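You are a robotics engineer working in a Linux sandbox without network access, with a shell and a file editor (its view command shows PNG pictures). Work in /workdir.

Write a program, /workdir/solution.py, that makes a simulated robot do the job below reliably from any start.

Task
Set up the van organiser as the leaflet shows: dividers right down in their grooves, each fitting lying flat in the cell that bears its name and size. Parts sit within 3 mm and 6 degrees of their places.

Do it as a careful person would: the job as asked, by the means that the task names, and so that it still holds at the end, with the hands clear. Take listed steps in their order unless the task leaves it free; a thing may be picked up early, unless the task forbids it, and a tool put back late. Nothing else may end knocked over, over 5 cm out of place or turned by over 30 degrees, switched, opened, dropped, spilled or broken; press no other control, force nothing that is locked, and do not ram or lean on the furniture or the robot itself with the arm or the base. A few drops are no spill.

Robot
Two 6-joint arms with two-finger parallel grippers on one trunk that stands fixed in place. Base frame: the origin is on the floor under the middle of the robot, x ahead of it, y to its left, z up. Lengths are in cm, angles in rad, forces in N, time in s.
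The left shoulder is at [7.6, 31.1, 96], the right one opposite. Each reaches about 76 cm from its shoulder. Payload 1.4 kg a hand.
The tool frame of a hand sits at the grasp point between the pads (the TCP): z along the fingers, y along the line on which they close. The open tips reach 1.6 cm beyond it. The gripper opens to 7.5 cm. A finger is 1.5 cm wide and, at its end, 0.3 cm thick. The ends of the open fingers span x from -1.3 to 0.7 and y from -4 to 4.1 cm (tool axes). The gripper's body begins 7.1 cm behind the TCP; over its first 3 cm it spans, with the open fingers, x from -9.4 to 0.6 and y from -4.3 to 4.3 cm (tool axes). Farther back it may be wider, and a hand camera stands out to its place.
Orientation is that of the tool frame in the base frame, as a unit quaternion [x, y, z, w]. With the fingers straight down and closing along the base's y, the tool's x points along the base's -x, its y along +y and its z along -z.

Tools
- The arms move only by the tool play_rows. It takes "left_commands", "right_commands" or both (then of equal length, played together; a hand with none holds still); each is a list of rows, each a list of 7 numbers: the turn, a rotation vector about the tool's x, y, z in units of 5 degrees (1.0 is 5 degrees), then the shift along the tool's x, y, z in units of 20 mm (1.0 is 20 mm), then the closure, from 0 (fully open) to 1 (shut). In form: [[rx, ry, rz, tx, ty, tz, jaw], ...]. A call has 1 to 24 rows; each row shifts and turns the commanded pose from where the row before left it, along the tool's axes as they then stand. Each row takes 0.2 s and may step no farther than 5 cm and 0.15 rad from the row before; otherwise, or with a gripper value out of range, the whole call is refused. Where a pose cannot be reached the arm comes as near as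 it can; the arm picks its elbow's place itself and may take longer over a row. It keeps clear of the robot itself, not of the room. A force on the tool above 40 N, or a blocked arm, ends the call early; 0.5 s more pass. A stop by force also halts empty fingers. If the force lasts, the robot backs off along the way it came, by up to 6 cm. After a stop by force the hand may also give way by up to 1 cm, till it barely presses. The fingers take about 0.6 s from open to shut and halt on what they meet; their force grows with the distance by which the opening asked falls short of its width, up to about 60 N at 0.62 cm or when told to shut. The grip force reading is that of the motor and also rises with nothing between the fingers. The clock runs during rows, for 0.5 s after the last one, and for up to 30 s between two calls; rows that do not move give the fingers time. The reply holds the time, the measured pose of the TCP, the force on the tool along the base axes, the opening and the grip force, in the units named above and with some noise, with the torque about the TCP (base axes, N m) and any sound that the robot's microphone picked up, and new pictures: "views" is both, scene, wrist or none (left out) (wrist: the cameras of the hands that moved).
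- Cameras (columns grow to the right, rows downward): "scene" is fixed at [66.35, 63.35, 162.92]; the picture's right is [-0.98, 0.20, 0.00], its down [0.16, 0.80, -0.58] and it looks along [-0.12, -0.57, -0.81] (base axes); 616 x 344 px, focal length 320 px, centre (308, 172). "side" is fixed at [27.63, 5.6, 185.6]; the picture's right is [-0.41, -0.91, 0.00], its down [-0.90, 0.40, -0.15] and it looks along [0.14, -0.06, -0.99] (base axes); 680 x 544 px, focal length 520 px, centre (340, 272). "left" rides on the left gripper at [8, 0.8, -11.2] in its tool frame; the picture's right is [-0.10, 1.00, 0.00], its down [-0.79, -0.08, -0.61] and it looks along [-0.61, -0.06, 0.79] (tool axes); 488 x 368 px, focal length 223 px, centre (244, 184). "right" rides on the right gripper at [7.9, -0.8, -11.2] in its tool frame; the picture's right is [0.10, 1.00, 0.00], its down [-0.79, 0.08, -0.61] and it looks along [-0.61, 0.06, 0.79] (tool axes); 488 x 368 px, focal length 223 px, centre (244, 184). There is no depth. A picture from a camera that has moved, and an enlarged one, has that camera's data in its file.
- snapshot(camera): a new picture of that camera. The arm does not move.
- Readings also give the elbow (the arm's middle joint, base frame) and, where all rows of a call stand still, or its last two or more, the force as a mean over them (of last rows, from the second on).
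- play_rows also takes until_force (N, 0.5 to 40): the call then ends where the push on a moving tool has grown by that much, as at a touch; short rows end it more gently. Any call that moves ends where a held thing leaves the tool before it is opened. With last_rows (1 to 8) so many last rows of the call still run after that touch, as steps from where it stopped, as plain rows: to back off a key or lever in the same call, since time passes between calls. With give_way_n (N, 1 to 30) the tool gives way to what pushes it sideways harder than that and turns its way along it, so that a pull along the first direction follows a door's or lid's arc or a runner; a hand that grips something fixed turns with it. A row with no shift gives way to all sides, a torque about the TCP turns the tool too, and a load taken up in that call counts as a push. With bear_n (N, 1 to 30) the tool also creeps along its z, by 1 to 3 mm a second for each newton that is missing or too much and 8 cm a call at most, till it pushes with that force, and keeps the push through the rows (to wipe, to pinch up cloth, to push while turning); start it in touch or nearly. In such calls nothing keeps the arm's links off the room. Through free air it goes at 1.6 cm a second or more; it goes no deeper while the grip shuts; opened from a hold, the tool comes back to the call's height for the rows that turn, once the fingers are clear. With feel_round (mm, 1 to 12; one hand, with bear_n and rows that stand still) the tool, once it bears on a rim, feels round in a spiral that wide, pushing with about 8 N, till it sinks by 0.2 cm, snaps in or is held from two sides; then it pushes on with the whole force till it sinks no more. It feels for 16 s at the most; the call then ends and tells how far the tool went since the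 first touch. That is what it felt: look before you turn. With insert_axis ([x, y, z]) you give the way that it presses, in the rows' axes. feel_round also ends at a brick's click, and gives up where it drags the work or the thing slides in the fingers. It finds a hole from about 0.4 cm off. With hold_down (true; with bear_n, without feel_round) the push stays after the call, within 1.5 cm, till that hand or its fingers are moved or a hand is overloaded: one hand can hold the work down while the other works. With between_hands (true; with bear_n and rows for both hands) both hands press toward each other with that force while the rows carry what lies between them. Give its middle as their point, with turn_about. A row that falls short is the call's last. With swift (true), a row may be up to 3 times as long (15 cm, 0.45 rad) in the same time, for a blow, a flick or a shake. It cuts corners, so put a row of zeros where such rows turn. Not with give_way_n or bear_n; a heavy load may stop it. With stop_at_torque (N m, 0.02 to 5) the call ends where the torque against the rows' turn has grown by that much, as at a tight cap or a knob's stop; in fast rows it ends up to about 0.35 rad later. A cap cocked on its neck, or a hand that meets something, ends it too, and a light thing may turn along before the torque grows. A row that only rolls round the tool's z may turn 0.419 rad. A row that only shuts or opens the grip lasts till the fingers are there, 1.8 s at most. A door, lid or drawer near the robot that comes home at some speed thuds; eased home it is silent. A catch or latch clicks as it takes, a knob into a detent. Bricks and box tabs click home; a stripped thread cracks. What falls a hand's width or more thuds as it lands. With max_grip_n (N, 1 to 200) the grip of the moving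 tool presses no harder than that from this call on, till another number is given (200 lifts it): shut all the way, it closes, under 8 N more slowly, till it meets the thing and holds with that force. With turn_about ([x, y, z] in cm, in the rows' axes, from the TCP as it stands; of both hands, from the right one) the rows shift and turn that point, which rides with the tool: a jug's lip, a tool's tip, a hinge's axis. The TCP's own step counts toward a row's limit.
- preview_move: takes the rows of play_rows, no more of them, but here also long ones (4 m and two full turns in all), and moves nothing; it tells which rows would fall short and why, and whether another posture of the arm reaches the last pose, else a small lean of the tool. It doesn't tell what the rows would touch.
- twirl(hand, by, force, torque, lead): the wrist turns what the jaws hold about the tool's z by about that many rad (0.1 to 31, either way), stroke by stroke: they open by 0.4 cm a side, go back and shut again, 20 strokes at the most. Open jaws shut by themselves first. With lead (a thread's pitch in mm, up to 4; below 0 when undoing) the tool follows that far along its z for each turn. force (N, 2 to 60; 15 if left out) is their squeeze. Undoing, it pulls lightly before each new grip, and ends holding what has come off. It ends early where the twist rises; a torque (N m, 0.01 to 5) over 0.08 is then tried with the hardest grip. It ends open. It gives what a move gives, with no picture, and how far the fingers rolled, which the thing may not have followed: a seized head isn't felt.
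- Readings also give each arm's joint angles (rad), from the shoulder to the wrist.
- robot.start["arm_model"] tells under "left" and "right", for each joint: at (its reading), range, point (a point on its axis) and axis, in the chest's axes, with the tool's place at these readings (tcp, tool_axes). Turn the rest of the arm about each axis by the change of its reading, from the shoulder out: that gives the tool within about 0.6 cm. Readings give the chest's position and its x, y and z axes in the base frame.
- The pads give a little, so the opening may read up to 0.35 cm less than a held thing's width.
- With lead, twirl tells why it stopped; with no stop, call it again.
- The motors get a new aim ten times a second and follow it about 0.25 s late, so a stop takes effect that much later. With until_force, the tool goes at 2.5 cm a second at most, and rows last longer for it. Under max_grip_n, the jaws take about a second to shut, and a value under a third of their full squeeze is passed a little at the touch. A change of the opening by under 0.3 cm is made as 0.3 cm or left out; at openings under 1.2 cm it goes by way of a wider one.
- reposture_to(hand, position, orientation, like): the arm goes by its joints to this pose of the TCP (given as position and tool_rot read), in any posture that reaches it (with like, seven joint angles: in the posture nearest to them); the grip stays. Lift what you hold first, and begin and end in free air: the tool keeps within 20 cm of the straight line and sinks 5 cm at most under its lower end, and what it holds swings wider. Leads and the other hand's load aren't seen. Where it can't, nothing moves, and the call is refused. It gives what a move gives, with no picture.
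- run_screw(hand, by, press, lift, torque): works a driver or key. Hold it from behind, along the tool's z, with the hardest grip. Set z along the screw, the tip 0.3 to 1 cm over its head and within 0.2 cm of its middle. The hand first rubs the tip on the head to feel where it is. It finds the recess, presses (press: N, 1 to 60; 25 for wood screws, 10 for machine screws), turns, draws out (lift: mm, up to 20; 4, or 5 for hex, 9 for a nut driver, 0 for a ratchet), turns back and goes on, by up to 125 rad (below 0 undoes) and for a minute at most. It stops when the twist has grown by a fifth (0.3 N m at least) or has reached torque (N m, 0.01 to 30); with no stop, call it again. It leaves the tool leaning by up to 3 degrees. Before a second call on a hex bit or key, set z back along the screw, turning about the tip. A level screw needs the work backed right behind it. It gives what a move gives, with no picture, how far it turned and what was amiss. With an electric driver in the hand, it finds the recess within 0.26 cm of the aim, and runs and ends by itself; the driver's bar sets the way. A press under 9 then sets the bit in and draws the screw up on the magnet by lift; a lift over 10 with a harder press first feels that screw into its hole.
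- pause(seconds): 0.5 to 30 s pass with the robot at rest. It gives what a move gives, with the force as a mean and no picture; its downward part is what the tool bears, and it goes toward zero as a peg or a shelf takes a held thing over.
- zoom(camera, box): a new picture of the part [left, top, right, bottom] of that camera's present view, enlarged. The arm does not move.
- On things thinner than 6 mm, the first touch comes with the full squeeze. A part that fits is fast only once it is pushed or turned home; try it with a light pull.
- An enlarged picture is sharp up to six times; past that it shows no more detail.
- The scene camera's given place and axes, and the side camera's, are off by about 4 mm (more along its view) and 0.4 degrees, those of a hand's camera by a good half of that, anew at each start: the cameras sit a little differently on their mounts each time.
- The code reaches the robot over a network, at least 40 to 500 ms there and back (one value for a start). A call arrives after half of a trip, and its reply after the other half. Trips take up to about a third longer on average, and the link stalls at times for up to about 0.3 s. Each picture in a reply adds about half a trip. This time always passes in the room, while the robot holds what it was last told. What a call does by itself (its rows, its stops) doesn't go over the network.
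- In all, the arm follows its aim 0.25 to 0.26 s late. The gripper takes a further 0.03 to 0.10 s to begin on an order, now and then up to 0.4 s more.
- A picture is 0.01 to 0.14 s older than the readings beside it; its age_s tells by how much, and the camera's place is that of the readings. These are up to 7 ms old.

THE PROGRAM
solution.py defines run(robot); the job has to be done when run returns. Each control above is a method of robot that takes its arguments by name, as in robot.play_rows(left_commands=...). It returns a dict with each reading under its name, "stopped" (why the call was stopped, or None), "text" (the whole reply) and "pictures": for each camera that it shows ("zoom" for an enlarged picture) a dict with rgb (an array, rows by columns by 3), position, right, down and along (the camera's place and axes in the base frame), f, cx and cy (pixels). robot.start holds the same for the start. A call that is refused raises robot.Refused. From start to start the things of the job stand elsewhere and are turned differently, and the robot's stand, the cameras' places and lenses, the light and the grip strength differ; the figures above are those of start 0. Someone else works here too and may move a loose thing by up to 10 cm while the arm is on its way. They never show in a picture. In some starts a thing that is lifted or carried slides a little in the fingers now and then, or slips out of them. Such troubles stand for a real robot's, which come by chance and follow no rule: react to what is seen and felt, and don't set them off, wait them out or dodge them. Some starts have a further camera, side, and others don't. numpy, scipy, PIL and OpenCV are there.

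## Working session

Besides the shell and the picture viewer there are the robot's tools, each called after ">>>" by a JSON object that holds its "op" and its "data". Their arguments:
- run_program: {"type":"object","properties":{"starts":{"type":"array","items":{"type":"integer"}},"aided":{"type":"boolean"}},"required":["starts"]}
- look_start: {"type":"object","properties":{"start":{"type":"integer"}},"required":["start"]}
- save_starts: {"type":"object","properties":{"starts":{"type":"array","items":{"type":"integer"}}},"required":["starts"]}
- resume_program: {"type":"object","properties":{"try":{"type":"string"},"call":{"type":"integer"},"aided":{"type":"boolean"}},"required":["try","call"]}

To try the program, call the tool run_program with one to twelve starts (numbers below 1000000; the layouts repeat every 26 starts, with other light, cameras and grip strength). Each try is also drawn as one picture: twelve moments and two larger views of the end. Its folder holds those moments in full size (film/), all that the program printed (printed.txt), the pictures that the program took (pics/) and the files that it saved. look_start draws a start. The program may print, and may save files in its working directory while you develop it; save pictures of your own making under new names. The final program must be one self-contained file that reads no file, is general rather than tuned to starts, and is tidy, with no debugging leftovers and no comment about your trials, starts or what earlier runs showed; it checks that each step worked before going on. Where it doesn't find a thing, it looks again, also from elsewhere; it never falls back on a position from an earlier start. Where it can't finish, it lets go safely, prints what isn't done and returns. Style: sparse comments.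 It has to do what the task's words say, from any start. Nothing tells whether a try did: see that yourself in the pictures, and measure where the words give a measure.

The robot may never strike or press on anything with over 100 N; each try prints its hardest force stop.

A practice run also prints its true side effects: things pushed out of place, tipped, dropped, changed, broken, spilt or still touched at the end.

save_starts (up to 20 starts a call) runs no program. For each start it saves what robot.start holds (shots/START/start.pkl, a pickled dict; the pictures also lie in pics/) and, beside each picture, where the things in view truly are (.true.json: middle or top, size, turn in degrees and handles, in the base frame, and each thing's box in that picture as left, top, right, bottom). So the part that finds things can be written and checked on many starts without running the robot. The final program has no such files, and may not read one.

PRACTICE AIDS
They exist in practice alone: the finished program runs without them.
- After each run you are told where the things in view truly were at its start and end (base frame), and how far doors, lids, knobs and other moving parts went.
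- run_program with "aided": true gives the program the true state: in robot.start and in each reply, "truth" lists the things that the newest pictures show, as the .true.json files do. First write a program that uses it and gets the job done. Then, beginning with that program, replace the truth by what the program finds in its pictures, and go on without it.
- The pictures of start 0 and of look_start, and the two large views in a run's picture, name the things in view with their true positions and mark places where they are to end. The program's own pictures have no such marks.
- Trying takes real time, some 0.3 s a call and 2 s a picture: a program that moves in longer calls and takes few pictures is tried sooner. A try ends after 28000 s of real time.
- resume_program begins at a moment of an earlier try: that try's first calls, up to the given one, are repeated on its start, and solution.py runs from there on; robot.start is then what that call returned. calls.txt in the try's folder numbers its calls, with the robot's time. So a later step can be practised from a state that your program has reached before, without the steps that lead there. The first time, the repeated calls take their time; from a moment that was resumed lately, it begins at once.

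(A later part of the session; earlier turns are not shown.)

```bash
cd /workdir; cat src/e_find.py src/f_plan.py
```

```text
from d_view import *  #DEV

# ---------------------------------------------------------------- finding things

CELL = 0.25
MAP_X, MAP_Y = np.meshgrid(np.arange(-26, 40, CELL), np.arange(-60, 54, CELL), indexing='ij')


def ground_height(x, y):
    xy = np.stack([x, y], -1)
    board = TABLE[1, 2] * np.clip(box_distance(xy, BOARD[:, :2]) / 3 + 0.3, 0, 1)
    return np.where((np.abs(x) < HALF_X) & (np.abs(y) < HALF_Y), FLOOR, board)


def from_above(views, images, z):
    """The images' mean on the map, at height z; near and steep views count most."""
    points = np.stack([MAP_X, MAP_Y, 0 * MAP_X + z], -1)
    total, count = 0, 0
    for view, image in zip(views, images):
        way = view.eye - points
        value = sample(image, view.project(points))
        weight = view.shows(points) * (value != 0) * (unit(way)[..., 2] ** 2 * 30 / norm(way, axis=-1)) ** 2
        total, count = total + weight * value, count + weight
    return np.float32(total / (count + 0.01))


def stencil(solids, size):
    """The solids round the origin, seen from above on the map's grid."""
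    x, y = np.meshgrid(*[np.arange(-size, size + 0.01, CELL)] * 2, indexing='ij')
    points = np.c_[x.ravel(), y.ravel(), 0 * x.ravel()]
    return np.min([s.distance(points) for s in solids], 0).reshape(x.shape)


def best_match(image, kernels):
    """For each cell of the map, the best response to any of the kernels, and which that is."""
    responses = np.array([cv2.filter2D(image, -1, k * CELL ** 2, borderType=cv2.BORDER_CONSTANT) for k in kernels])
    return responses.max(0), responses.argmax(0)


def find_leaflet(views):
    """The pose of the middle of the leaflet's front foot, or None."""
    image = from_above(views, [v.grey for v in views], TABLE[1, 2])
    yaws, kernels = rad(np.arange(-16, 17, 1.0)), []
    for yaw in yaws:
        u, v = np.meshgrid(np.arange(-11, 11.01, CELL), np.arange(-26, 26.01, CELL), indexing='ij')
        d = box_distance(np.stack([u, v], -1) @ rot(EZ * yaw)[:2, :2], np.array([[0, -21.5], [30, 21.5]]))
        kernels.append(np.where(d < 0, 1.0, -1.0) * (np.abs(d) < 1.2) * (u * np.cos(yaw) + v * np.sin(yaw) < 4))
    score, which = best_match(image, kernels)
    i = np.unravel_index(np.where(MAP_X > BOARD[1, 0], score, -1).argmax(), score.shape)
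    dbg('leaflet', score[i], MAP_X[i], MAP_Y[i], np.degrees(yaws[which[i]]))  #DBG
    return flat(MAP_X[i], MAP_Y[i], TABLE[1, 2], yaws[which[i]]) if score[i] > 40 else None


def leaflet_solids(foot):
    lean = rad(20)
    face = foot @ frame(rot(EY * lean)) @ flat(1.2, 0, 15.5)
    return [Solid(face, (1.5, 21.9, 16)), Solid(foot @ flat(13, 0, 5), (9, 21.9, 5))]


def silhouette(view, solids):
    mask = np.zeros(view.covered.shape, np.float32)
    for solid in solids:
        points = solid.outline()
        depth = (points - view.eye) @ view.pose[:3, 2] - 3
        front, back = points[depth > 0], points[depth <= 0]
        share = depth[depth > 0, None] / (depth[depth > 0, None] - depth[depth <= 0])
        if len(front):
            cut = front[:, None] + share[..., None] * (back - front[:, None])
            paint(mask, view.project(np.r_[front, cut.reshape(-1, 3)]))
    return mask


def edges_in_view(view, edges, others):
    points, along, out, kind = edges
    use = view.shows(points)
    near = [s for s in others if s.bounds[1, 2] > points[:, 2].min() and box_distance(points.mean(0), s.bounds) < 14]
    use &= ~hidden_by(near, points, view.eye)
    points, uv = points[use], view.project(points[use])
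    normal = unit(view.project(points + 0.01 * along[use]) - uv)[:, ::-1] * [-1, 1]
    normal *= np.where(dot(view.project(points + 0.01 * out[use]) - uv, normal) < 0, -1, 1)[:, None]
    return points, uv, normal, kind[use]


def by_colour(view, part, uv, normal, kind, reach):
    """Where along each normal the part's colour ends, in pixels, and how sure that is."""
    steps = np.linspace(-reach, reach, 25)
    total = np.cumsum(profiles(part.colour(view), uv, normal, steps, 1.0), 1) / 12
    top = total.max(1)
    sure = np.minimum(top, top - total[:, -1]).clip(0, 0.3) / 0.3
    return steps[total.argmax(1)] + reach / 24, (kind == 0) * sure


def by_contrast(view, part, uv, normal, kind, reach):
    """Where along each normal the sharpest edge or dark line lies, in pixels, and how sure that is."""
    steps = np.arange(-int(2 * reach) - 5, int(2 * reach) + 6) * 0.5
    level = gaussian_filter1d(np.log(profiles(view.rgb, uv, normal, steps, 3.0) + 8), 1.3, axis=1)
    bright = level.mean(-1)
    step = level[:, 6:-2] - level[:, 2:-6]
    step = np.abs(step.mean(-1)) + 1.5 * norm(step - step.mean(-1, keepdims=True), axis=-1)
    line = (bright[:, :-8] + bright[:, 8:]) / 2 - bright[:, 4:-4]
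    dark = np.minimum(bright[:, :-8], bright[:, 8:]) - bright[:, 4:-4]
    is_line = (kind == 2)[:, None]
    shift, strength = best_peak(np.where(is_line, line, step), np.where(is_line, 2 * dark, step), steps[4:-4], reach)
    return shift, (strength / 0.1).clip(0, 1) ** 2


def by_hue(view, part, uv, normal, kind, reach):
    """Where along each normal the yellow falls off, in pixels, and how sure that is."""
    steps = np.arange(-int(2 * reach) - 5, int(2 * reach) + 6) * 0.5
    rgb = gaussian_filter1d(profiles(view.rgb, uv, normal, steps, 1.5), 1.3, axis=1)
    level = rgb @ [0.15, 0.5, -1] / (rgb.mean((1, 2))[:, None] + 20)
    bright = np.log(rgb[..., :2].sum(-1) + 10)
    fall = np.where(kind[:, None] == 0, level[:, 2:-6] - level[:, 6:-2], np.abs(bright[:, 2:-6] - bright[:, 6:-2]))
    inside = np.maximum(*[sample(view.yellow, uv[:, None] + (steps[4:-4, None] - d) * normal[:, None]) for d in (1, 2)])
    shift, strength = best_peak(fall, fall * (inside > -0.9), steps[4:-4], reach)
    return shift, (strength / 0.12).clip(0, 1) ** 2


def fit_part(part, pose, views, others, stages, spread, axes=np.eye(4)):
    """Moves a part's pose till its edges meet those in the views. Returns it and the share of the edges met.

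    stages are pairs of a way to find edges and how far it looks.
    spread is the doubt of the pose given, along and about the axes, which ride with the part.
    """
    def misfit(view, local, found, normal, sure, scale):
        seen = apply(inv(view.pose) @ held, local)
        g = view.f / scale / seen[:, 2:] * np.c_[normal, -dot(normal, seen[:, :2]) / seen[:, 2]]
        g = g @ view.pose[:3, :3].T @ held[:3, :3]
        miss = dot(found - view.project(apply(held, local)), normal) / scale
        return np.c_[g, np.cross(local, g)], miss, sure, 0 * miss + 0.3 / scale

    start, back, share = pose @ axes, inv(axes), 0.0
    held = start
    for measure, reach in stages:
        sights = []
        for view in views:
            points, uv, normal, kind = edges_in_view(view, part.edges(held @ back, view.eye), others)
            if len(points) >= 12:
                scale = view.f / ((points - view.eye) @ view.pose[:3, 2]).mean()
                shift, sure = measure(view, part, uv, normal, kind, max(reach * scale, 1.5))
                sights.append((view, apply(inv(held), points), uv + shift[:, None] * normal, normal, sure, scale))
        if not sights:
            return held @ back, 0.0
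        for _ in range(4):
            J, miss, sure, blur = map(np.concatenate, zip(*[misfit(*sight) for sight in sights]))
            weight = sure / (1 + (miss / (0.4 * reach)) ** 2) ** 2 / (0.6 * reach + blur) ** 2
            H = J.T @ (J * weight[:, None]) + np.diag(1 / spread ** 2)
            held = held @ twist(np.linalg.solve(H, J.T @ (weight * miss) - untwist(inv(start) @ held) / spread ** 2))
        share = (sure * (np.abs(miss) < 0.35 * reach)).sum() / max(len(miss), 25)
    return held @ back, share


def best_fit(fits):
    return max(fits, key=lambda fit: fit[1])


ROUGH = [(by_colour, reach) for reach in (1.1, 1.0, 0.8, 0.6, 0.5)]
FINE = [(by_contrast, reach) for reach in (0.35, 0.3, 0.2, 0.15, 0.1)]
YELLOW = [(by_hue, reach) for reach in (1.0, 0.7, 0.5, 0.3, 0.2, 0.12, 0.1)]
SLID = np.array([1.5, 1.5, 0.03, 0.02, 0.02, 0.4])
NUDGED = np.array([0.6, 0.6, 0.25, 0.04, 0.04, 0.15])
LOOSE = np.array([1.5, 1.5, 0.4, 0.2, 0.2, 0.4])
GRIPPED = np.array([0.3, 0.1, 0.3, 0.05, 0.15, 0.04])
TOPPLED = np.array([0.5, 0.8, 0.8, 0.15, 0.15, 0.15])
EDGE_ON = np.array([0.08, 0.4, 0.08, 0.03, 0.008, 0.03])
IN_PLANE = np.array([1.0, 0.02, 1.0, 0.005, 0.25, 0.003])


def cover(part, pose, views, others):
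    """The share of the part's outline that has its colour, less the share that hasn't, and how well it was seen."""
    total, count = 0, 1e-6
    solids = part.solids(pose)
    near = [s for s in others if s.bounds[1, 2] > pose[2, 3] and box_distance(pose[:3, 3], s.bounds) < 12]
    for view in views:
        mask = silhouette(view, solids)
        way = view.eye - pose[:3, 3]
        front = [s for s in near if dot(np.clip(pose[:3, 3], *s.bounds)[:2] - pose[:2, 3], way[:2]) > 0]
        image = part.colour(view) * (1 - silhouette(view, front))
        uv = view.project(np.vstack([s.outline() for s in solids]))
        seen = (mask * (image != 0)).sum() / (mask.sum() + 1)
        weight = (seen * ((uv > 0) & (uv < view.size)).all(1).mean()) ** 6 * unit(way)[2] ** 2 * (30 / norm(way)) ** 2
        total, count = total + weight * (mask * image).sum() / (seen * mask.sum() + 1), count + weight
    return total / count, count


def find_fittings(parts, views, others):
    """Poses for those of the parts that show in the views and are none of the other solids."""
    thin = [np.ones((int(0.45 * v.f / v.eye[2]) + 1,) * 2) for v in views]
    standing = [s for s in others if s.bounds[1, 2] > FLOOR + 0.05]
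    images = [cv2.morphologyEx(v.grey, cv2.MORPH_OPEN, k) * (1 - silhouette(v, standing)) for v, k in zip(views, thin)]
    ground = ground_height(MAP_X, MAP_Y)
    image = from_above(views, images, ground + 1.1) - 0.1
    yaws = rad(np.arange(0, 360, 12))
    matches = []
    for part in parts:
        shapes = [stencil(part.solids(flat(0, 0, 0, yaw) @ flat(*-part.middle)), 5.5) for yaw in yaws]
        matches.append(best_match(image, [np.float32(d < -0.1) for d in shapes]))
    peak = np.max([score / area(part) ** 0.5 for part, (score, _) in zip(parts, matches)], 0)
    spots, scores, taken = [], [], []
    while len(spots) < len(parts) + 4 and peak.max() > 0.4:
        i = np.unravel_index(peak.argmax(), peak.shape)
        apart = np.hypot(MAP_X - MAP_X[i], MAP_Y - MAP_Y[i])
        near = best_views(views, np.array([MAP_X[i], MAP_Y[i], 1.0]), 3)
        poses, worth = [], []
        for part, (score, which) in zip(parts, matches):
            j = np.unravel_index(np.where(apart < 2.6, score, -99).argmax(), score.shape)
            pose = flat(MAP_X[j], MAP_Y[j], ground[j] + part.radius, yaws[which[j]]) @ flat(*-part.middle)
            share = 0
            if score[j] / area(part) ** 0.5 > 0.55 * peak[i]:
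                fits = [fit_part(part, pose, [v], standing, ROUGH, SLID)[0] for v in near]
                covers = np.array([cover(part, p, [v], standing) for p, v in zip(fits, near)]).reshape(-1, 2)
                share = covers[:, 0] @ covers[:, 1] / (covers[:, 1].sum() + 0.003)
                pose = fits[covers[:, 1].argmax()] if fits else pose
            poses.append(pose)
            worth.append((share - 0.05) * area(part))
        k = np.argmax(worth)
        middle = apply(poses[k], parts[k].middle[None])[0]
        if clearance(taken, poses[k][None], parts[k].balls)[0] > -1.2:
            taken += parts[k].solids(poses[k])
            spots.append((middle, poses))
            scores.append(worth)
        cells = np.c_[MAP_X[apart < 9], MAP_Y[apart < 9], 0 * apart[apart < 9] + middle[2]]
        peak[apart < 9] *= np.min([s.distance(cells) for s in parts[k].solids(poses[k])], 0) > 1.2
        peak[apart < 3] = 0
    scores = np.reshape(scores, (-1, len(parts)))
    dbg('spots', np.c_[np.reshape([m for m, _ in spots], (-1, 3)), scores].round(1))  #DBG
    return {parts[k]: spots[i][1][k] for i, k in zip(*linear_sum_assignment(-scores.clip(0))) if scores[i, k] > 0}


def best_views(views, point, count):
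    ring = point + 4.0 * radial(np.arange(8) * np.pi / 4)[0]
    worth = np.array([v.shows(ring).mean() ** 4 * unit(v.eye - point)[2] ** 2 / norm(v.eye - point) ** 2 for v in views])
    return [views[i] for i in np.argsort(-worth)[:count] if worth[i] > 0.1 * worth.max()]


def refine(part, pose, view, others):
    """The exact pose of a fitting that lies about there, perhaps aslant, and the share of its edges that were met."""
    best = fit_part(part, pose, [view], others, ROUGH[2:] + FINE, LOOSE)
    middle = apply(pose, part.middle[None])[0]
    for axis in radial(np.arange(6) * np.pi / 3)[0]:
        if best[1] < 0.72:
            tilted = frame(rot(axis * 0.35), middle + 0.3 * EZ * (middle[2] < 0.7)) @ flat(*-middle) @ pose
            best = best_fit([best, fit_part(part, tilted, [view], others, ROUGH[2:] + FINE, LOOSE)])
    return best_fit([best, fit_part(part, best[0], [view], others, FINE, LOOSE)])


def find_stray(part, views, alike, others, rng):
    """The pose of a part that may lie anyhow, or None. alike are the solids that might be taken for it."""
    def evidence(points):
        shown = np.array([view.shows(points) for view in views])
        values = np.array([sample(image, view.project(points)) for view, image in zip(views, images)])
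        return np.float32((shown * values).sum(0) / (shown.sum(0) + 1))

    def score(poses):
        cells = np.round((apply(poses, part.points - part.middle) - corner) / 0.25).astype(int)
        return volume[tuple(np.clip(cells, 0, np.array(volume.shape) - 1).T)].mean(0)

    images = []
    for view in views:
        thin = np.ones((int(0.4 * view.f / view.eye[2]) + 1,) * 2)
        image = cv2.morphologyEx(part.colour(view), cv2.MORPH_OPEN, thin) if part.kind != 'divider' else part.colour(view)
        image = np.maximum(image, 0.7 * silhouette(view, [s for s in others if s.bounds[1, 2] > FLOOR + 0.05]) - 1)
        images.append(np.where(cv2.dilate(silhouette(view, alike), thin) > 0, np.minimum(image, 0), image))
    x, y, z = np.meshgrid(MAP_X[::2, 0], MAP_Y[0, ::2], np.arange(-1, 7.1, 0.6), indexing='ij')
    rough = gaussian_filter(evidence(np.stack([x, y, z], -1)).clip(0) ** 2, (3, 3, 1.5), mode='constant')
    best = 0.25, None
    for _ in range(4):
        i = np.unravel_index(rough.argmax(), rough.shape)
        peak = np.array([x[i], y[i], z[i]])
        rough[np.hypot(x - x[i], y - y[i]) < 5] = 0
        corner = np.r_[peak[:2] - 8, -1.75]
        cells = corner + np.moveaxis(np.indices((65, 65, 52)), 0, -1) * 0.25
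        near = [s for s in others if box_distance(peak, s.bounds) < 9]
        inside = np.min([s.distance(cells.reshape(-1, 3)) for s in near], 0).reshape(cells.shape[:3]) < -0.15
        volume = gaussian_filter(np.where(inside, -1, evidence(cells)), 0.6)
        poses = frame(Rotation.from_quat(rng.normal(size=(20000, 4))).as_matrix(), peak + rng.normal(0, 1.2, (20000, 3)))
        poses = poses[np.argsort(-score(poses))[:240]]
        for size in np.geomspace(0.7, 0.08, 14):
            steps = twist(rng.normal(0, size, (16, len(poses), 6)) * [1, 1, 1, 0.3, 0.3, 0.3] * (np.arange(16) > 0)[:, None, None])
            scores = score((poses @ steps).reshape(-1, 4, 4)).reshape(16, -1)
            poses = (poses @ steps[scores.argmax(0), np.arange(len(poses))])[np.argsort(-scores.max(0))[:int(0.8 * len(poses))]]
        dbg('    stray', part.name, peak, scores.max(), poses[0, :3, 3])  #DBG
        if scores.max() > best[0]:
            best = scores.max(), part.upright(poses[0] @ flat(*-part.middle))
    return best[1]


def area(part):
    return 2 * part.radius * (len(part.arms) * part.reach - (len(part.arms) - 2) * part.radius)

from b_things import *  #DEV

# ---------------------------------------------------------------- planning

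LIFT = 5.0


def grasp_costs(arm, grasps, pose, solids, spare=0.05):
    """The cost of each grasp on a part at this pose; infinite where the hand can't be there."""
    tools = pose @ grasps.pose
    back = moved(tools, 2.0 * grasps.away @ pose[:3, :3].T)
    room = joint_room(arm.joints(tools))
    cost = np.full(len(tools), np.inf)
    ok = np.nonzero(room > spare)[0]
    if len(ok):
        room[ok] = np.minimum(room[ok], joint_room(arm.joints(moved(tools[ok], EZ * (LIFT + 0.5)))))
        ok = ok[room[ok] > spare]
        free = clearance(solids, tools[ok], hand_balls(grasps.width[ok] + PLAY, arm.side), 1.0)
        ok, free = ok[free > 0], free[free > 0]
        free = np.minimum(free, clearance(solids, back[ok], hand_balls(grasps.width[ok] + PLAY, arm.side), 1.0))
        cost[ok] = np.where(free > 0, 5 * np.exp(-np.abs(free) / 0.2) + 3 * np.exp(-room[ok] / 0.09), np.inf)
    return cost


class Move:
    def __init__(self, cost=np.inf, arm=None, grasp=None, place=None):
        self.cost, self.arm, self.grasp, self.place = cost, arm, grasp, place


def cheapest(cost, count):
    best = np.argsort(cost)[:count]
    return best[np.isfinite(np.take(cost, best))]


def plan_move(arms, part, target, solids, stages, direct, avoid):
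    """The next move of a part: to its target if one grasp will do, else to the best of the stages on the way."""
    g = part.grasps
    first = {arm: g.cost + avoid(arm, g) + grasp_costs(arm, g, part.pose, solids) for arm in arms}
    last = {arm: g.cost + grasp_costs(arm, g, target, solids) for arm in arms}
    best = Move()
    for arm, turn in itertools.product(arms * direct, part.turns):
        i = cheapest(first[arm], 8000 // len(part.turns))
        cost = first[arm][i] + grasp_costs(arm, g[i], target @ turn, solids)
        if len(i) and cost.min() < best.cost:
            best = Move(cost.min(), arm, g[i[cost.argmin()]], target @ turn)
    if best.cost < 4.5:
        return best
    picks = {arm: varied(g, first[arm]) for arm in arms}
    puts = {arm: varied(g, last[arm]) for arm in arms}
    for stage in stages:
        def options(choice, costs):
            for arm, turn in itertools.product(arms, part.turns):
                i = choice[arm]
                if len(i):
                    cost = costs[arm][i] + grasp_costs(arm, g[i], stage @ turn, solids)
                    yield Move(cost.min(), arm, g[i[cost.argmin()]], stage @ turn)

        move = min(options(picks, first), key=lambda m: m.cost, default=Move())
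        if move.cost + 2 < best.cost:
            move.cost += 1 + min([30] + [m.cost for m in options(puts, last)])
            best = min(best, move, key=lambda m: m.cost)
    return best


def varied(grasps, cost, count=40):
    """Cheap grasps that differ from one another."""
    chosen, cost = [], cost.copy()
    while len(chosen) < count and np.isfinite(cost.min()):
        i = cost.argmin()
        chosen.append(i)
        unlike = norm(grasps.pose[:, :3, :3] - grasps.pose[i, :3, :3], axis=(1, 2))
        cost += 1.5 * np.exp(-unlike / 0.4)
        cost[i] = np.inf
    return np.array(chosen, int)


def free_places(part, solids, arms, tray, rng, count=70):
    """Places where a fitting can lie for a while, those that both hands reach well first."""
    x, y = grid(np.arange(-14.5, 8, 1.0), np.arange(-38, 39, 1.0))
    outside = (np.abs(x) > HALF_X + 2) | (np.abs(y) > HALF_Y + 2)
    spots = np.c_[x, y, 0 * x][outside]
    cells = apply(tray, np.array([[-ROW, -y, FLOOR] for y, _ in CELLS.values()]))
    spots = np.r_[spots[rng.integers(len(spots), size=1500)], np.repeat(cells, 25, 0)]
    R = rot(np.outer(rng.integers(24, size=len(spots)) * np.pi / 12, EZ))
    poses = frame(R, spots + EZ * part.radius - R @ part.middle)
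    standing = [s for s in solids if s.bounds[1, 2] > FLOOR + 0.05]
    room = clearance(standing, poses, part.balls)
    poses = poses[(room > 0.6) & (poses[:, 0, 3] > BOARD[0, 0] + 1.8)]
    far = np.max([norm(poses[:, :2, 3] - arm.shoulder[:2], axis=1) for arm in arms], 0)
    near = np.min([norm(poses[:, :2, 3] - arm.shoulder[:2], axis=1) for arm in arms], 0)
    order = np.argsort(np.where(np.arange(len(far)) % 3, far, near + 15) + rng.normal(0, 4, len(far)))
    return poses[order[:count]]


def viewpoint(arm, point, distance, solids, unlike=(), side_wanted=EZ):
    """Joints from which the camera looks at a point, if possible from another side than the eyes in unlike."""
    slant, side, roll, ahead = grid(rad(np.arange(4, 62, 8)), rad(np.arange(0, 360, 30)), rad(np.arange(0, 360, 20)),
                                    (0.25, 0.42))
    way = np.c_[np.sin(slant) * np.cos(side), np.sin(slant) * np.sin(side), np.cos(slant)]
    R = rot(np.cross(EZ, way) * (slant / np.sin(slant))[:, None]) @ rot(np.outer(roll, EZ)) @ DOWN
    tools = frame(R @ rot(np.outer(-ahead, EX)), point + distance * way) @ inv(arm.model.mount)
    q = arm.joints(tools)
    cost = 6 * (1 - way @ side_wanted) + 0.1 * norm(q - arm.q, axis=1) + 0.6 * (1 + tools[:, 2, 2]) - ahead + 0.1 * q[:, 5] ** 2
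    cost += sum(1.5 * np.exp(-(norm(way - unit(eye - point), axis=1) / 0.4) ** 2) for eye in unlike)
    ok = cheapest(np.where(joint_room(q) > 0.08, cost, np.inf), 900)
    ok = ok[clearance(solids, tools[ok], hand_balls(7.5, arm.side), 3.0) > 2.9] if len(ok) else ok
    return q[ok[0]] if len(ok) else None


def route(arm, goal, solids, balls):
    """Joint poses by way of which the hand and its load get to the goal with room to spare."""
    def room(stops):
        path = np.vstack([np.linspace(a, b, 25) for a, b in zip(stops, stops[1:])])
        return clearance(solids, arm.model.tool(path), balls, 2.5)

    ends = room([arm.q, goal])
    needed = min(ends[0], ends[-1]) - 0.25
    best = ends.min(), [goal]
    tools = arm.model.tool(np.array([arm.q, goal]))
    for up, back in ((3, 0), (6, 0), (4, 6), (8, 6), (10, 0), (10, 12), (5, 14), (14, 8)):
        if best[0] > needed:
            break
        inward = unit((arm.shoulder - tools[:, :3, 3]) * [1, 1, 0])
        via = np.clip(arm.joints(moved(tools, EZ * up + back * inward)), LIMITS[:, 0] + 0.08, LIMITS[:, 1] - 0.08)
        for stops in ([via[0], goal], [via[1], goal], [*via, goal]):
            least = room([arm.q, *stops]).min()
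            if least > best[0] + 0.05:
                best = least, stops
    if best[0] < min(needed, 0.2):
        raise Trouble('no free way for the hand')
    return best[1]
```

```bash
cd /workdir; cat src/g_look.py src/h_job.py
```

```text
from e_find import *  #DEV
from f_plan import *  #DEV

# ---------------------------------------------------------------- getting about and looking

class Bench:
    """The two arms, what they have seen and how they get about."""

    def __init__(self, robot):
        self.robot, self.rng = robot, np.random.default_rng(0)
        pictures = robot.start['pictures']
        tray, _ = rough_tray([View(p, camera_pose(p)) for name, p in pictures.items() if name in ('scene', 'side')])
        self.arms = [Arm(robot, name, inv(tray)) for name in ('left', 'right')]
        self.dividers = [Divider(groove(row, y)) for row, ys in GROOVES.items() for y in ys]
        self.fittings = [Fitting(kind, size) for size in (22, 15) for kind in CELLS]
        self.parts = self.dividers + self.fittings
        self.fixed = [Solid.upright(box) for box in (BOARD, TABLE, NEIGHBOURS, *RAILS)]
        self.walls = [Solid.upright(box) for box in (*WALLS, [[-10, -18, 0], [10, 18, FLOOR]])]
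        self.tray, self.slide = np.eye(4), np.zeros(3)
        self.unseen = [Solid.upright([[-22, -56, 0], [24, 50, 5]])]
        self.leaflet = [Solid.upright([[18, -40, 0], [45, 40, 30]])]
        self.busy = None

    def other(self, arm):
        return self.arms[arm is self.arms[0]]

    @staticmethod
    def shapes(parts, but=None):
        return [s for p in parts if p is not but and p.pose is not None for s in p.solids(p.pose)]

    def solids(self, but=None):
        return self.fixed + self.leaflet + [wall.placed(self.tray) for wall in self.walls] + self.shapes(self.parts, but)

    def obstacles(self, arm):
        return self.solids(arm.load) + self.other(arm).solids() + self.unseen * any(p.pose is None for p in self.parts)

    def in_tray(self, pose):
        return pose is not None and (np.abs((inv(self.tray) @ pose)[:2, 3]) < (HALF_X, HALF_Y)).all()

    def shift_tray(self, tray):
        for part in self.parts:
            if self.in_tray(part.pose):
                part.pose = tray @ inv(self.tray) @ part.pose
        self.tray = tray
        for arm in self.arms:
            arm.carry()

    def park(self, arm):
        goal = inverse(frame(DOWN, (23, 48 * arm.side, 100)), arm.side)
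        if np.abs(goal - arm.q).max() > 0.1:
            self.travel(arm, goal)

    def use(self, arm):
        self.park(self.other(arm))
        self.busy = arm

    def travel(self, arm, goal):
        balls, load = hand_balls(max(arm.width, 7.5 * (1 - arm.closure)), arm.side), arm.load
        if load:
            balls = np.r_[hand_balls(arm.width, arm.side), np.c_[apply(arm.grip, load.balls[:, :3]), load.balls[:, 3]]]
        for q in route(arm, goal, self.obstacles(arm), balls):
            arm.swing(q)

    def look(self, arm):
        """A picture from the hand. Where it shows the tray, that corrects the arm's model and the tray's place."""
        arm.send([], 1, views='wrist')
        model, picture, back = arm.model, arm.reply['pictures'][arm.name], inv(self.tray)
        guess = back @ arm.tool @ model.mount
        view = View(picture, guess, model.mount, arm.width)
        solids = self.walls[:-1] + [s.placed(back) for s in self.shapes(self.parts) + self.other(arm).solids()]
        covariance = fit_tray(view, solids) if model.sights else None
        for _ in range(3 * (len(model.sights) < 4)):
            if covariance is None:
                view.pose = guess
                search_tray(view, self.rng)
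                covariance = fit_tray(view, solids)
        if covariance is not None:
            dbg('      look', arm.name, ((self.tray @ view.pose @ inv(model.mount))[:3, 3] - arm.tool[:3, 3]) * 10, view.quality)  #DBG
            steps = twist(np.eye(6)[[0, 1, 5]] * 1e-4)
            G = untwist(inv(view.pose) @ steps @ view.pose).T * 1e4 * self.slide
            x, y, yaw = self.slide * (G.T @ model.learn(arm.q, arm.lean, self.tray @ view.pose, covariance + G @ G.T))
            self.shift_tray(self.tray @ flat(x, y, 0, yaw))
        else: dbg('      look', arm.name, 'no tray', getattr(view, 'quality', ''))  #DBG
        view = View(picture, arm.tool @ model.mount, model.mount, arm.width, self.tray)
        view.picture = picture; view.truth = arm.reply.get('truth'); view.width = arm.width; watch_truth(view.truth)  #DBG
        return view

    def look_closely(self, arm, part):
        """An enlarged picture of where the part is thought to be."""
        view = self.look(arm)
        uv = view.project(np.vstack([s.outline() for s in part.solids(part.pose)]))
        low, high = np.clip([uv.min(0), uv.max(0)], 0, view.size)
        margin = 1.3 * view.f / norm(part.pose[:3, 3] - view.eye)
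        half = view.size * np.clip((((high - low) / 2 + margin) / view.size).max(), 1 / 12, 1 / 2)
        middle = np.clip((low + high) / 2, half, view.size - half)
        reply = self.robot.zoom(camera=arm.name, box=[int(round(v)) for v in np.r_[middle - half, middle + half]])
        close = View(reply['pictures']['zoom'], view.pose, view.mount, arm.width, self.tray)
        close.picture = reply['pictures']['zoom']; close.truth = view.truth; close.width = arm.width  #DBG
        return close

    def aim(self, arms, point, distances, unlike=(), side=EZ):
        """Brings the camera of the first of the arms that can to look at a point. Returns that arm, or None."""
        for arm, distance in itertools.product(arms, distances):
            q = viewpoint(arm, point, distance, self.obstacles(arm), unlike, side)
            if q is not None:
                if not self.other(arm).load:
                    self.use(arm)
                arm.closure = 1.0
                self.travel(arm, q)
                return arm
        return None

    def nearest(self, point):
        return sorted(self.arms, key=lambda arm: norm(arm.shoulder - point) - 8 * (arm is self.busy))

    def calibrate(self, arm):
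        """Looks at the tray from several sides till the arm's model is good."""
        eyes = []
        for x, y, distance in ((-3, 3, 33), (-4, 8, 26), (0, -2, 28), (-5, 9, 22), (2, 6, 24), (-4, 2, 22), (0, 0, 32),
                               (-5, 12, 30), (-5, -4, 30), (0, 8, 28)):
            if len(arm.model.sights) < 6 and self.aim([arm], np.array([x, y * arm.side, 0.0]), [distance], eyes):
                eyes.append(self.look(arm).eye)
        if len(arm.model.sights) < 4:
            raise Trouble('the tray was not found')

    def sweep(self, arm, earlier=()):
        """Pictures of this arm's half of the bench."""
        spots = (-13, 10), (-11, 35), (12, 36), (13, 22), (-2, 46), (15, 0)
        eyes = [view.eye for view in earlier]
        return [self.look(arm) for x, y in spots if self.aim([arm], np.array([x, y * arm.side, 0.0]), [31], eyes)]

    def survey(self):
        views = []
        for arm in self.arms[::-1]:
            self.calibrate(arm)
            views += self.sweep(arm)
        self.slide = np.array([1.0, 1.0, 0.05])
        foot = find_leaflet(views)
        if foot is not None:
            self.leaflet = leaflet_solids(foot)
        for divider, y in zip(self.dividers, RACK_Y):
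            slot = flat(RACK_X, y, Divider.HALF[2])
            dbg('rack', cover(divider, slot, views, self.fixed))  #DBG
            divider.pose = slot if cover(divider, slot, views, self.fixed)[0] > 0.3 else None
        for part, pose in find_fittings(self.fittings, views, self.solids()).items():
            part.pose = pose

    def inspect(self, part):
        """Takes a close look at a part and corrects its pose; False if it isn't about there."""
        middle = apply(part.pose, part.middle[None])[0]
        sides = [EZ, EZ]
        if part.kind == 'divider':
            sides = unit(EZ + np.outer((0.6, -0.6), part.pose[:3, 1] * [1, 1, 0]))
        views, best = [], (part.pose, 0.0)
        for side in sides:
            if part.kind != 'divider' and best[1] > 0.78:
                break
            arm = self.aim(self.nearest(middle), middle, (22, 19, 27, 33), [view.eye for view in views], side)
            if arm:
                views.append(self.look_closely(arm, part))
                if part.kind != 'divider':
                    best = best_fit([best, refine(part, part.pose, views[-1], self.solids(part))])
        if part.kind == 'divider':
            best = best_fit(fit_part(part, part.pose, views, self.solids(part), stages + YELLOW[:5], TOPPLED)
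                            for stages in ([], ROUGH))
        for view in views: note('inspect', view, part, *best, self.solids(part))  #DBG
        if best[1] > 0.5:
            part.pose = part.upright(best[0])
        return best[1] > 0.5

    def search(self, part):
        """Looks for a part, first round where it last was and then all over the bench, twice."""
        views = []
        for wide in (False, True, True)[part.pose is None:]:
            last, part.pose = part.pose, None
            if wide:
                for arm in self.nearest(np.zeros(3)):
                    views += self.sweep(arm, views)
            else:
                middle = last[:3, 3] * [1, 1, 0]
                for out in radial(np.arange(5) * 2 * np.pi / 5)[0]:
                    arm = self.aim(self.nearest(middle), middle + 3 * out, (30, 25, 35), [v.eye for v in views], unit(EZ + 0.5 * out))
                    views += [self.look(arm)] if arm else []
            for other in self.parts:
                if other.pose is not None:
                    share, weight = cover(other, other.pose, views, self.solids(other))
                    dbg('    cover', other.name, share, weight)  #DBG
                    other.pose = None if weight > 0.5 and share < -0.1 else other.pose
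            kin = self.dividers if part.kind == 'divider' else sorted(self.fittings, key=area, reverse=True)
            dump('search', [(v.picture, v.pose, v.mount, v.width, v.tray) for v in views], views[-1].truth, part.name, [(p.name, p.pose) for p in self.parts], self.tray, self.leaflet)  #DBG
            for stray in kin:
                if stray.pose is None:
                    alike = self.fixed[2:] * (part.kind != 'divider') + self.leaflet + self.shapes(kin)
                    stray.pose = find_stray(stray, views, alike, self.solids(), self.rng)
            if part.pose is not None and self.inspect(part):
                return True
        part.pose = None
        return False
from g_look import *  #DEV

# ---------------------------------------------------------------- the job

class Job(Bench):
    def opening(self, arm, tool, away, width, part):
        """As wide as the fingers can open here with room to spare."""
        tools = moved(tool, np.outer((0, 1, 2), away))
        rooms = [clearance(self.solids(part), tools, hand_balls(width + play, arm.side), 0.3).min() + 0.01 * play
                 for play in (PLAY, 1.4, 2.0)]
        return min(7.5, width + (PLAY, 1.4, 2.0)[np.argmax(rooms)])

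    def home_in(self, arm, part):
        """Corrects the pose of a part that the hand is about to take."""
        view, others = self.look_closely(arm, part), self.solids(part)
        if part.kind == 'divider':
            pose, share = fit_part(part, part.pose, [view], others, YELLOW, EDGE_ON)
        else:
            pose, share = best_fit(fit_part(part, part.pose, [view], others, s, NUDGED) for s in (FINE, ROUGH[2:] + FINE))
        note('home', view, part, pose, share, others)  #DBG
        if share < 0.4:
            raise Trouble(f'the {part.name} has gone')
        part.pose = pose

    def pick(self, part, move):
        arm, grasp, planned = move.arm, move.grasp, part.pose
        tips = apply(grasp.pose, 1.2 * EZ[None])

        def stance(back, up=0):
            """The planned grasp, following the part's place and heading but not its slant."""
            turn = rot(EZ * rotvec(part.pose[:3, :3] @ planned[:3, :3].T)[2]) @ planned[:3, :3]
            R = turn @ grasp.pose[:3, :3]
            return frame(R, apply(part.pose, tips)[0] - 1.2 * R[:, 2] + back * turn @ grasp.away + up * EZ)

        self.use(arm)
        width = self.opening(arm, stance(0), planned[:3, :3] @ grasp.away, grasp.width, part)
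        arm.closure = 1 - width / 7.5
        self.travel(arm, arm.joints(stance(2.5, 2.5)))
        for back in (2.5, 0):
            self.home_in(arm, part)
            room = clearance(self.solids(part), stance(0)[None], hand_balls(width, arm.side))[0]
            if room < -0.2 or gap(planned, part.pose)[1] > 0.15 or joint_room(arm.joints(stance(0))) < 0.01:
                raise Trouble(f'the {part.name} lies differently')
            arm.line(stance(back), 0.7)
            arm.settle(stance(back), EZ, tries=4)
        dbg('    at', (untwist(inv(stance(0)) @ arm.tool) * [10, 10, 10, 57, 57, 57]).round(1))  #DBG
        if gap(arm.tool, stance(0))[0] > 0.6:
            raise Trouble('the hand met something')
        arm.open_to(0)
        dbg('    shut', arm.width, grasp.width, (untwist(inv(stance(0)) @ arm.tool) * [10, 10, 10, 57, 57, 57]).round(1))  #DBG
        if not max(0.07, grasp.width - 0.5) < arm.width < grasp.width + 0.3:
            arm.open_to(width)
            raise Trouble(f'the {part.name} was missed')
        grip = inv(arm.tool) @ part.pose
        arm.take(part, moved(grip, -EY * apply(grip, tips)[0, 1]))
        self.rise(arm)

    def rise(self, arm):
        """Straight up, till the fingers and what they hold are over the tray's rim."""
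        part = arm.load
        lowest = min(s.bounds[0, 2] for s in part.solids(part.pose)) if part else arm.tool[2, 3] - 1.6
        if lowest < FLOOR + LIFT:
            arm.line(moved(arm.tool, EZ * max(1.5, FLOOR + LIFT - lowest)))

    def check_grip(self, arm):
        """Sees how the part now sits in the fingers; a divider is seen from the side, by the other hand."""
        part, helper = arm.load, self.other(arm)
        if part.kind == 'divider':
            self.look(arm)
            view, others = self.look_closely(helper, part), self.solids(part) + arm.solids()
            tries = [(stages + YELLOW[2:], IN_PLANE) for stages in ([], ROUGH)]
        else:
            view, others = self.look_closely(arm, part), self.solids(part)
            tries = [(FINE, GRIPPED), (ROUGH[2:] + FINE, 3 * GRIPPED)]
        fits = [fit_part(part, part.pose, [view], others, *how, inv(arm.grip) @ flat(0, 0, 1.2)) for how in tries]
        pose, share = fits[1] if fits[1][1] > fits[0][1] + 0.08 else fits[0]
        note('grip', view, part, pose, share, others)  #DBG
        if share > 0.4:
            arm.take(part, inv(arm.tool) @ pose)

    def lay(self, arm, part, place):
        def stance(up):
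            return moved(place() @ inv(arm.grip), up * EZ)

        arm.line(stance(0.9), 0.7)
        self.check_grip(arm)
        arm.line(stance(0.1), 0.5)
        arm.settle(stance(0.08), apply(arm.grip, part.middle[None])[0], (0.06, 0.06, 0.08, 0.03, 0.03, 0.02))
        dbg('    down', (untwist(inv(place()) @ part.pose) * [10, 10, 10, 57, 57, 57]).round(1), arm.reply[arm.name + '_wrist_force'])  #DBG
        if part.pose[2, 3] > place()[2, 3] + 0.6:
            raise Trouble(f'the {part.name} does not go down')

    def slot(self, arm, part, place):
        """The near corner goes in first and up to its wall, so that the far corner clears the other wall."""
        near = -np.sign(place()[:3, 0] @ self.tray[:3, 0])
        corners = Divider.HALF * [[near, 0, -1], [-near, 0, -1]]

        def stance(depth, shift, lean):
            turn = frame(rot(EY * near * rad(lean)), corners[0] + [near * shift, 0, RIM - FLOOR - depth])
            return place() @ turn @ flat(*-corners[0]) @ inv(arm.grip)

        arm.line(stance(-0.5, -0.2, 5), 0.5)
        self.check_grip(arm)
        point = apply(arm.grip, corners)[0]
        arm.settle(stance(-0.3, -0.2, 5), point, (0.08, 0.06, 0.15, 0.03, 0.012, 0.012))
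        for depth, shift, lean, tries in ((0.4, -0.2, 5, 2), (0.42, 0.12, 5, 2), (1.3, 0.18, 5, 0), (2.3, 0.2, 0, 0)):
            goal = stance(depth, shift, lean)
            arm.line(goal, 0.3, free=False)
            arm.settle(goal, point, (0.12, 0.15, 0.12, 0.04, 0.02, 0.02), tries)
            short = apply(arm.tool, point[None])[0] - apply(goal, point[None])[0]
            dbg('    slot', depth, (short * 10).round(1), (untwist(inv(goal) @ arm.tool)[3:] * 57).round(1), arm.reply[arm.name + '_wrist_force'], truly(self, arm))  #DBG
            if depth < 2 and (short[2] > 0.7 or abs(short[1]) > 0.3):
                raise Trouble('the divider is not in its groove')
        self.check_grip(arm)
        ends = apply(inv(place()) @ part.pose, corners) - corners
        dbg('    ends', ends.ravel() * 10)  #DBG
        if np.abs(ends[:, 1]).max() > 0.3 or ends[:, 2].max() > 2.6:
            raise Trouble('the divider is not in its groove')

    def stages(self, part, cells=True):
        """Places where a part can wait."""
        if part.kind != 'divider':
            places = free_places(part, self.solids(part), self.arms, self.tray, self.rng)
            return [place for place in places if cells or not self.in_tray(place)]
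        places = self.tray @ np.array([groove(-1, y) for y in SPARE_GROOVES])
        return places[clearance(self.shapes(self.parts, part), places, part.balls) > 0.5]

    def place_for_grip(self, arm, grasp, places):
        """The best of the places for the held part as it sits in the fingers, or None."""
        part = arm.load
        held = Grasps(inv(arm.grip)[None], grasp.away[None], np.array([grasp.width - 0.4]), 0)
        options = [place @ turn for place in places for turn in part.turns]
        solids = self.solids(part)
        best = cheapest([grasp_costs(arm, held, moved(place, 0.15 * EZ), solids, 0.01)[0] for place in options], 1)
        return options[best[0]] if len(best) else None

    def place(self, part, move):
        """Sets the held part down as planned or, if that won't work, wherever it can wait."""
        arm, spot, tray = move.arm, move.place, move.tray

        def place():
            return self.tray @ inv(tray) @ spot if self.in_tray(spot) else spot

        for attempt in range(7):
            try:
                if attempt > 3 or self.place_for_grip(arm, move.grasp, [place()]) is None:
                    spare = self.place_for_grip(arm, move.grasp, self.stages(part))
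                    spot, tray = (spot, tray) if spare is None else (spare, self.tray)
                    self.use(arm)
                self.travel(arm, arm.joints(moved(place() @ inv(arm.grip), (LIFT + 0.3) * EZ)))
                if part.kind == 'divider':
                    side = unit(EZ - 1.1 * arm.side * self.tray[:3, 1])
                    self.aim([self.other(arm)], place()[:3, 3] + 3.5 * EZ, (29, 33, 38, 25), side=side)
                self.check_grip(arm)
                if self.place_for_grip(arm, move.grasp, [place()]) is None and attempt < 2:
                    raise Trouble(f'the {part.name} has slid in the fingers')
                (self.slot if part.kind == 'divider' else self.lay)(arm, part, place)
                break
            except Trouble as trouble:
                dbg('TROUBLE placing', part.name, trouble)  #DBG
                if not arm.holding:
                    raise trouble
                self.rise(arm)
        else:
            raise Trouble(f'the {part.name} could not be set down')
        away = place()[:3, :3] @ move.grasp.away
        arm.load, part.pose = None, place()
        arm.open_to(self.opening(arm, arm.tool, away, move.grasp.width, part))
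        arm.line(moved(arm.tool, 2.5 * away), 0.7)
        self.rise(arm)

    def let_go(self):
        """Lowers whatever is held till it touches, opens and brings the hands up."""
        for arm in self.arms:
            with contextlib.suppress(Trouble):
                if arm.holding:
                    steps = moved(arm.tool, -np.outer(np.arange(0.25, 25, 0.25), EZ))
                    free = clearance(self.solids(arm.load), steps @ arm.grip, arm.load.balls) > 0
                    arm.line(steps[free.argmin()], 0.5, free=False)
            with contextlib.suppress(Trouble):
                if arm.load:
                    arm.load = None
                    arm.open_to(arm.width + PLAY)
                self.rise(arm)

    def shift(self, part, direct=True):
        """One pick and place, towards the part's target."""
        def avoid(arm, grasps):
            return sum(4 * np.exp(-norm(grasps.pose[:, :3, :3] - pose[:3, :3], axis=(1, 2)) / 0.4)
                       for failed, pose in part.failed if failed is arm)

        move = plan_move(self.arms, part, self.tray @ part.target, self.solids(part), self.stages(part, direct), direct, avoid)
        if move.arm is None:
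            raise Trouble(f'the hands cannot get at the {part.name}')
        move.tray = self.tray
        dbg('PUT', part.name, move.arm.name, round(move.cost, 1), 'from', part.pose[:3, 3].round(1), 'to', move.place[:3, 3].round(1), 'w', move.grasp.width, 'z', (part.pose @ move.grasp.pose)[:3, 2], max(a.reply['clock'] for a in self.arms))  #DBG
        part.failed.append((move.arm, move.grasp.pose))
        self.pick(part, move)
        self.place(part, move)
        part.failed.pop()

    def in_place(self, part, share=1.0):
        """Whether a part is within that share of the allowed error."""
        if part.pose is None:
            return False
        targets = self.tray @ part.target @ part.turns
        target = targets[gap(targets, part.pose)[1].argmin()]
        off = apply(inv(target) @ part.pose, part.middle[None])[0] - part.middle
        dbg('    off', part.name, off * 10, np.degrees(gap(target, part.pose)[1]))  #DBG
        if part.kind == 'divider':
            return np.abs(off[1:]).max() < 0.3 * share and gap(target, part.pose)[1] < rad(6)
        return norm(off[:2]) < 0.3 * share and off[2] < 0.4 and gap(target, part.pose)[1] < rad(6) * share

    def locate(self, part):
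        return (part.pose is not None and self.inspect(part)) or self.search(part)

    def set_aside(self, part):
        for _ in range(3):
            try:
                return self.locate(part) and self.shift(part, direct=False)
            except Trouble as trouble:
                dbg('TROUBLE', part.name, trouble)  #DBG
                self.let_go()

    def put(self, part):
        """Looks and moves by turns till the part is seen in its place. Returns how many moves it began."""
        for moves in range(9):
            try:
                if not self.locate(part) or self.in_place(part, 0.6 if moves < 4 else 0.85) or moves == 8:
                    break
                target = self.tray @ part.target
                for other in self.parts:
                    if other is not part and clearance(self.shapes([other]), target[None], part.balls)[0] < 0:
                        self.set_aside(other)
                self.shift(part)
            except Trouble as trouble:
                dbg('TROUBLE', part.name, trouble)  #DBG
                self.let_go()
        return moves

    def work(self):
        self.survey()
        for part in self.fittings:
            if part.kind == 'coupling' and self.locate(part) and abs(part.pose[2, 0]) > 0.1:
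                self.set_aside(part)
        for _ in range(4):
            dbg('ROUND')  #DBG
            if not sum(self.put(part) for part in self.parts):
                break

    def finish(self):
        self.let_go()
        for arm in self.arms:
            with contextlib.suppress(Trouble):
                self.park(arm)
        left = [part.name for part in self.parts if not self.in_place(part)]
        print('Not in place: ' + ', '.join(left) if left else 'All dividers and fittings are in place.')


def run(robot):
    job = Job(robot)
    try:
        job.work()
    except Trouble as trouble:
        print(f'Stopped: {trouble}.')
    job.finish()
```

```bash
cd /workdir; cat dev/wrap.py src/dbgtool.py dev/ns.py dev/ed.py dev/data.py dev/common.py solution.py; ls runs runs/016* | head -60; du -sh runs/*; df -h /workdir
```

```text
import sys,builtins,os; sys.path[:0]=['/workdir/src','/workdir/dev']
from dbgtool import *
from h_job import *
S={'n':0,'o':None}
def tname(f): return 'yellow divider' if f.kind=='divider' else ('large ' if f.size==22 else 'small ')+f.kind
def terr(f,P,T):
    if not T or S['o'] is None: return ''
    m=apply(P,f.middle[None])[0];ts=[t for t in T if t['name']==tname(f)]
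    if not ts: return 'not in truth'
    t=min(ts,key=lambda t:norm(np.array(t['centre'])-S['o']-m));c=m-(np.array(t['centre'])-S['o']);tr=[u for u in T if u['name']=='van organiser'];J=S['job'];w=''
    if tr and J.in_tray(P): dt=J.tray[:2,3]-(np.array(tr[0]['centre'])-S['o'])[:2];w=' tray %s %.1f/%.0f'%((dt*10).round(1),np.degrees(np.arctan2(J.tray[1,0],J.tray[0,0])),tr[0]['yaw']+90)
    per={'cross':90,'coupling':180,'divider':180}.get(f.kind,360)
    R=P[:3,:3]@rot(-EZ*np.pi/2*(f.kind in('tee','elbow','divider')))
    y=(np.degrees(np.arctan2(R[1,0],R[0,0]))-t['yaw']+per/2)%per-per/2
    return 'ERR %s yaw %.1f tilt %.0f/%s'%((c*10).round(1),y,np.degrees(abs(np.arcsin(P[2,0])) if f.kind=='coupling' else np.arccos(min(1,P[2,2]))),t['tilt'])+w
def note(tag,v,f,P,share,others):
    S['n']+=1;d=untwist(inv(f.pose)@P)*[10,10,10,57,57,57]
    dbg('   ',S['n'],tag,f.name,'%.2f'%share,'d',d.round(1),terr(f,P,v.truth))
    im=v.rgb.copy()
    for Q,col in ((f.pose,(0,0,255)),(P,(255,0,0))):
        pts,uv,n,k=edges_in_view(v,f.edges(Q,v.eye),others)
        for u in uv: cv2.circle(im,tuple(int(x) for x in (u-.5)*8),7,col,-1,cv2.LINE_AA,3)
    cv2.putText(im,'%d %s %s %.2f'%(S['n'],tag,f.name,share),(4,16),0,.55,(255,255,255),2)
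    os.makedirs('n',exist_ok=True);Image.fromarray(im.clip(0,255).astype(np.uint8)).save('n/%03d.jpg'%S['n'],quality=88)
    dump('note',v.picture,v.pose,v.mount,v.width,v.truth,S['n'],tag,f.name,f.pose,P,share,[(p.name,p.pose) for p in S['job'].parts if p is not f])
builtins.note=note
_i=Job.__init__
def init(self,robot):
    _i(self,robot);S['job']=self
    o=inv(self.arms[0].model.base0)[:3,3];S['o']=np.array([round((o[0]-1.3)/5)*5+1.3,round((o[1]-2)/5)*5+2,73.2])
    dv=[t for t in robot.start.get('truth',[]) if 'div' in t['name']]
    if dv: S['o'][0]=dv[0]['centre'][0]+8.5;S['o'][1]=min([(t['centre'][1]-y for t in dv[:1] for y in RACK_Y)][0],key=lambda y:abs(y-S['o'][1]))
    dbg('origin',S['o'],o)
Job.__init__=init
def truly(job,arm):
    T=arm.reply.get('truth')
    if not T or not arm.load: return ''
    arm.carry();return terr(arm.load,arm.load.pose,T)
builtins.truly=truly

LAST={}
def watch_truth(T):
    """Logs things that moved without being held."""
    if not T: return
    J=S['job'];held=[tname(a.load) for a in J.arms if a.load]
    for name in {t['name'] for t in T}:
        ts=[t for t in T if t['name']==name]
        if 'div' in name: continue
        c=np.array(ts[0]['centre'])
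        if name in LAST and name not in held and norm(c-LAST[name][0])>0.35 and not LAST[name][1]: dbg('MOVED',name,LAST[name][0]-S['o'],'->',c-S['o'],ts[0].get('tilt'),ts[0].get('yaw'))
        LAST[name]=c,name in held
builtins.watch_truth=watch_truth
import pickle, numpy as np, builtins
from PIL import Image
np.set_printoptions(precision=2,suppress=True,linewidth=200)
_f=None
def dbg(*a):
    global _f
    if _f is None: _f=open('log.txt','a')
    print(*[round(float(x),3) if isinstance(x,(float,np.floating)) else x for x in a],file=_f,flush=True)
def dump(*a):
    with open('dump.pkl','ab') as f: pickle.dump(a,f)
def loads(run):
    out=[]
    with open(f'/workdir/runs/{run}/dump.pkl','rb') as f:
        while True:
            try: out.append(pickle.load(f))
            except EOFError: return out
builtins.dbg=dbg;builtins.dump=dump
import sys;from data import *
run=sys.argv[1];ns=[]
for a in sys.argv[2:]: ns+=list(range(int(a.split('-')[0]),int(a.split('-')[-1])+1))
ims=[np.array(Image.open(f'/workdir/runs/{run}/n/{n:03d}.jpg').resize((488,368))) for n in ns]
sheet(ims,min(4,len(ims)),'a',1 if len(ims)>2 else 1.6)
def sub(p,*pairs):
    p='/workdir/src/'+p;s=open(p).read()
    for a,b in zip(pairs[::2],pairs[1::2]):
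        assert s.count(a)==1,(p,a,s.count(a));s=s.replace(a,b)
    open(p,'w').write(s)
def cut(p,a,b,new):
    p='/workdir/src/'+p;s=open(p).read();i=s.index(a);j=s.index(b,i+1) if b else len(s)
    open(p,'w').write(s[:i]+new+s[j:])
import sys; sys.path[:0]=['/workdir/src','/workdir/dev']
from dbgtool import *
from d_view import *
from common import tray_xy
def views(run,tags):
    out=[]
    for e in loads(run):
        if e[0] in tags:
            v=View(e[1],e[2],e[3],e[4]);v.tag=e[0];v.truth=e[5];v.extra=e[6:];v.width=e[4];out.append(v)
    return out
def sheet(ims,cols,name='a',scale=1):
    ims=[np.clip(i,0,255).astype(np.uint8) for i in ims];ims+=[ims[0]*0]*(-len(ims)%cols)
    im=Image.fromarray(np.vstack([np.hstack(ims[i:i+cols]) for i in range(0,len(ims),cols)]))
    im.resize((int(im.width*scale),int(im.height*scale)),Image.LANCZOS).save(f'/workdir/view/{name}.png')
import pickle, json, numpy as np, os, glob
from PIL import Image
def load(i): return pickle.load(open(f'/workdir/shots/{i}/start.pkl','rb'))
def truth(i):
    T=[]
    for f in sorted(glob.glob(f'/workdir/shots/{i}/pics/*.true.json')):
        for t in json.load(open(f))['things']:
            if not any(u['name']==t['name'] and u['centre']==t['centre'] for u in T): T.append(t)
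    return T
def tray_xy(i):
    dv=[t for t in truth(i) if 'div' in t['name']]
    return np.array([dv[0]['centre'][0]+8.5,min(t['centre'][1] for t in dv)-23,73.2])
import sys; sys.path[:0]=['/workdir/src','/workdir/dev']
from wrap import *
runs:
003_start0
004_start0
005_start0
006_start0
006_start1
006_start6
007_start0
008_start6
009_start6
010_start6
011_start0
011_start12
011_start2
011_start25
011_start4
011_start9
012_start4
012_start9
013_start1
013_start17
013_start5
013_start9
014_start4
014_start9
015_start4
015_start9
016_start4
016_start9
017_start9

runs/016_start4:
calls.txt
dump.pkl
film
film.png
log.txt
n
pics
printed.txt
solution.py

runs/016_start9:
calls.txt
dump.pkl
film
film.png
log.txt
n
pics
printed.txt
solution.py
19M	runs/003_start0
40M	runs/004_start0
54M	runs/005_start0
48M	runs/006_start0
48M	runs/006_start1
47M	runs/006_start6
5.5M	runs/007_start0
6.2M	runs/008_start6
14M	runs/009_start6
38M	runs/010_start6
39M	runs/011_start0
37M	runs/011_start12
36M	runs/011_start2
34M	runs/011_start25
36M	runs/011_start4
37M	runs/011_start9
119M	runs/012_start4
119M	runs/012_start9
15M	runs/013_start1
14M	runs/013_start17
15M	runs/013_start5
13M	runs/013_start9
123M	runs/014_start4
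124M	runs/014_start9
20M	runs/015_start4
17M	runs/015_start9
595M	runs/016_start4
1.5G	runs/016_start9
5.1M	runs/017_start9
Filesystem      Size  Used Avail Use% Mounted on
/dev/vda        252G  4.8G   77G   6% /
```

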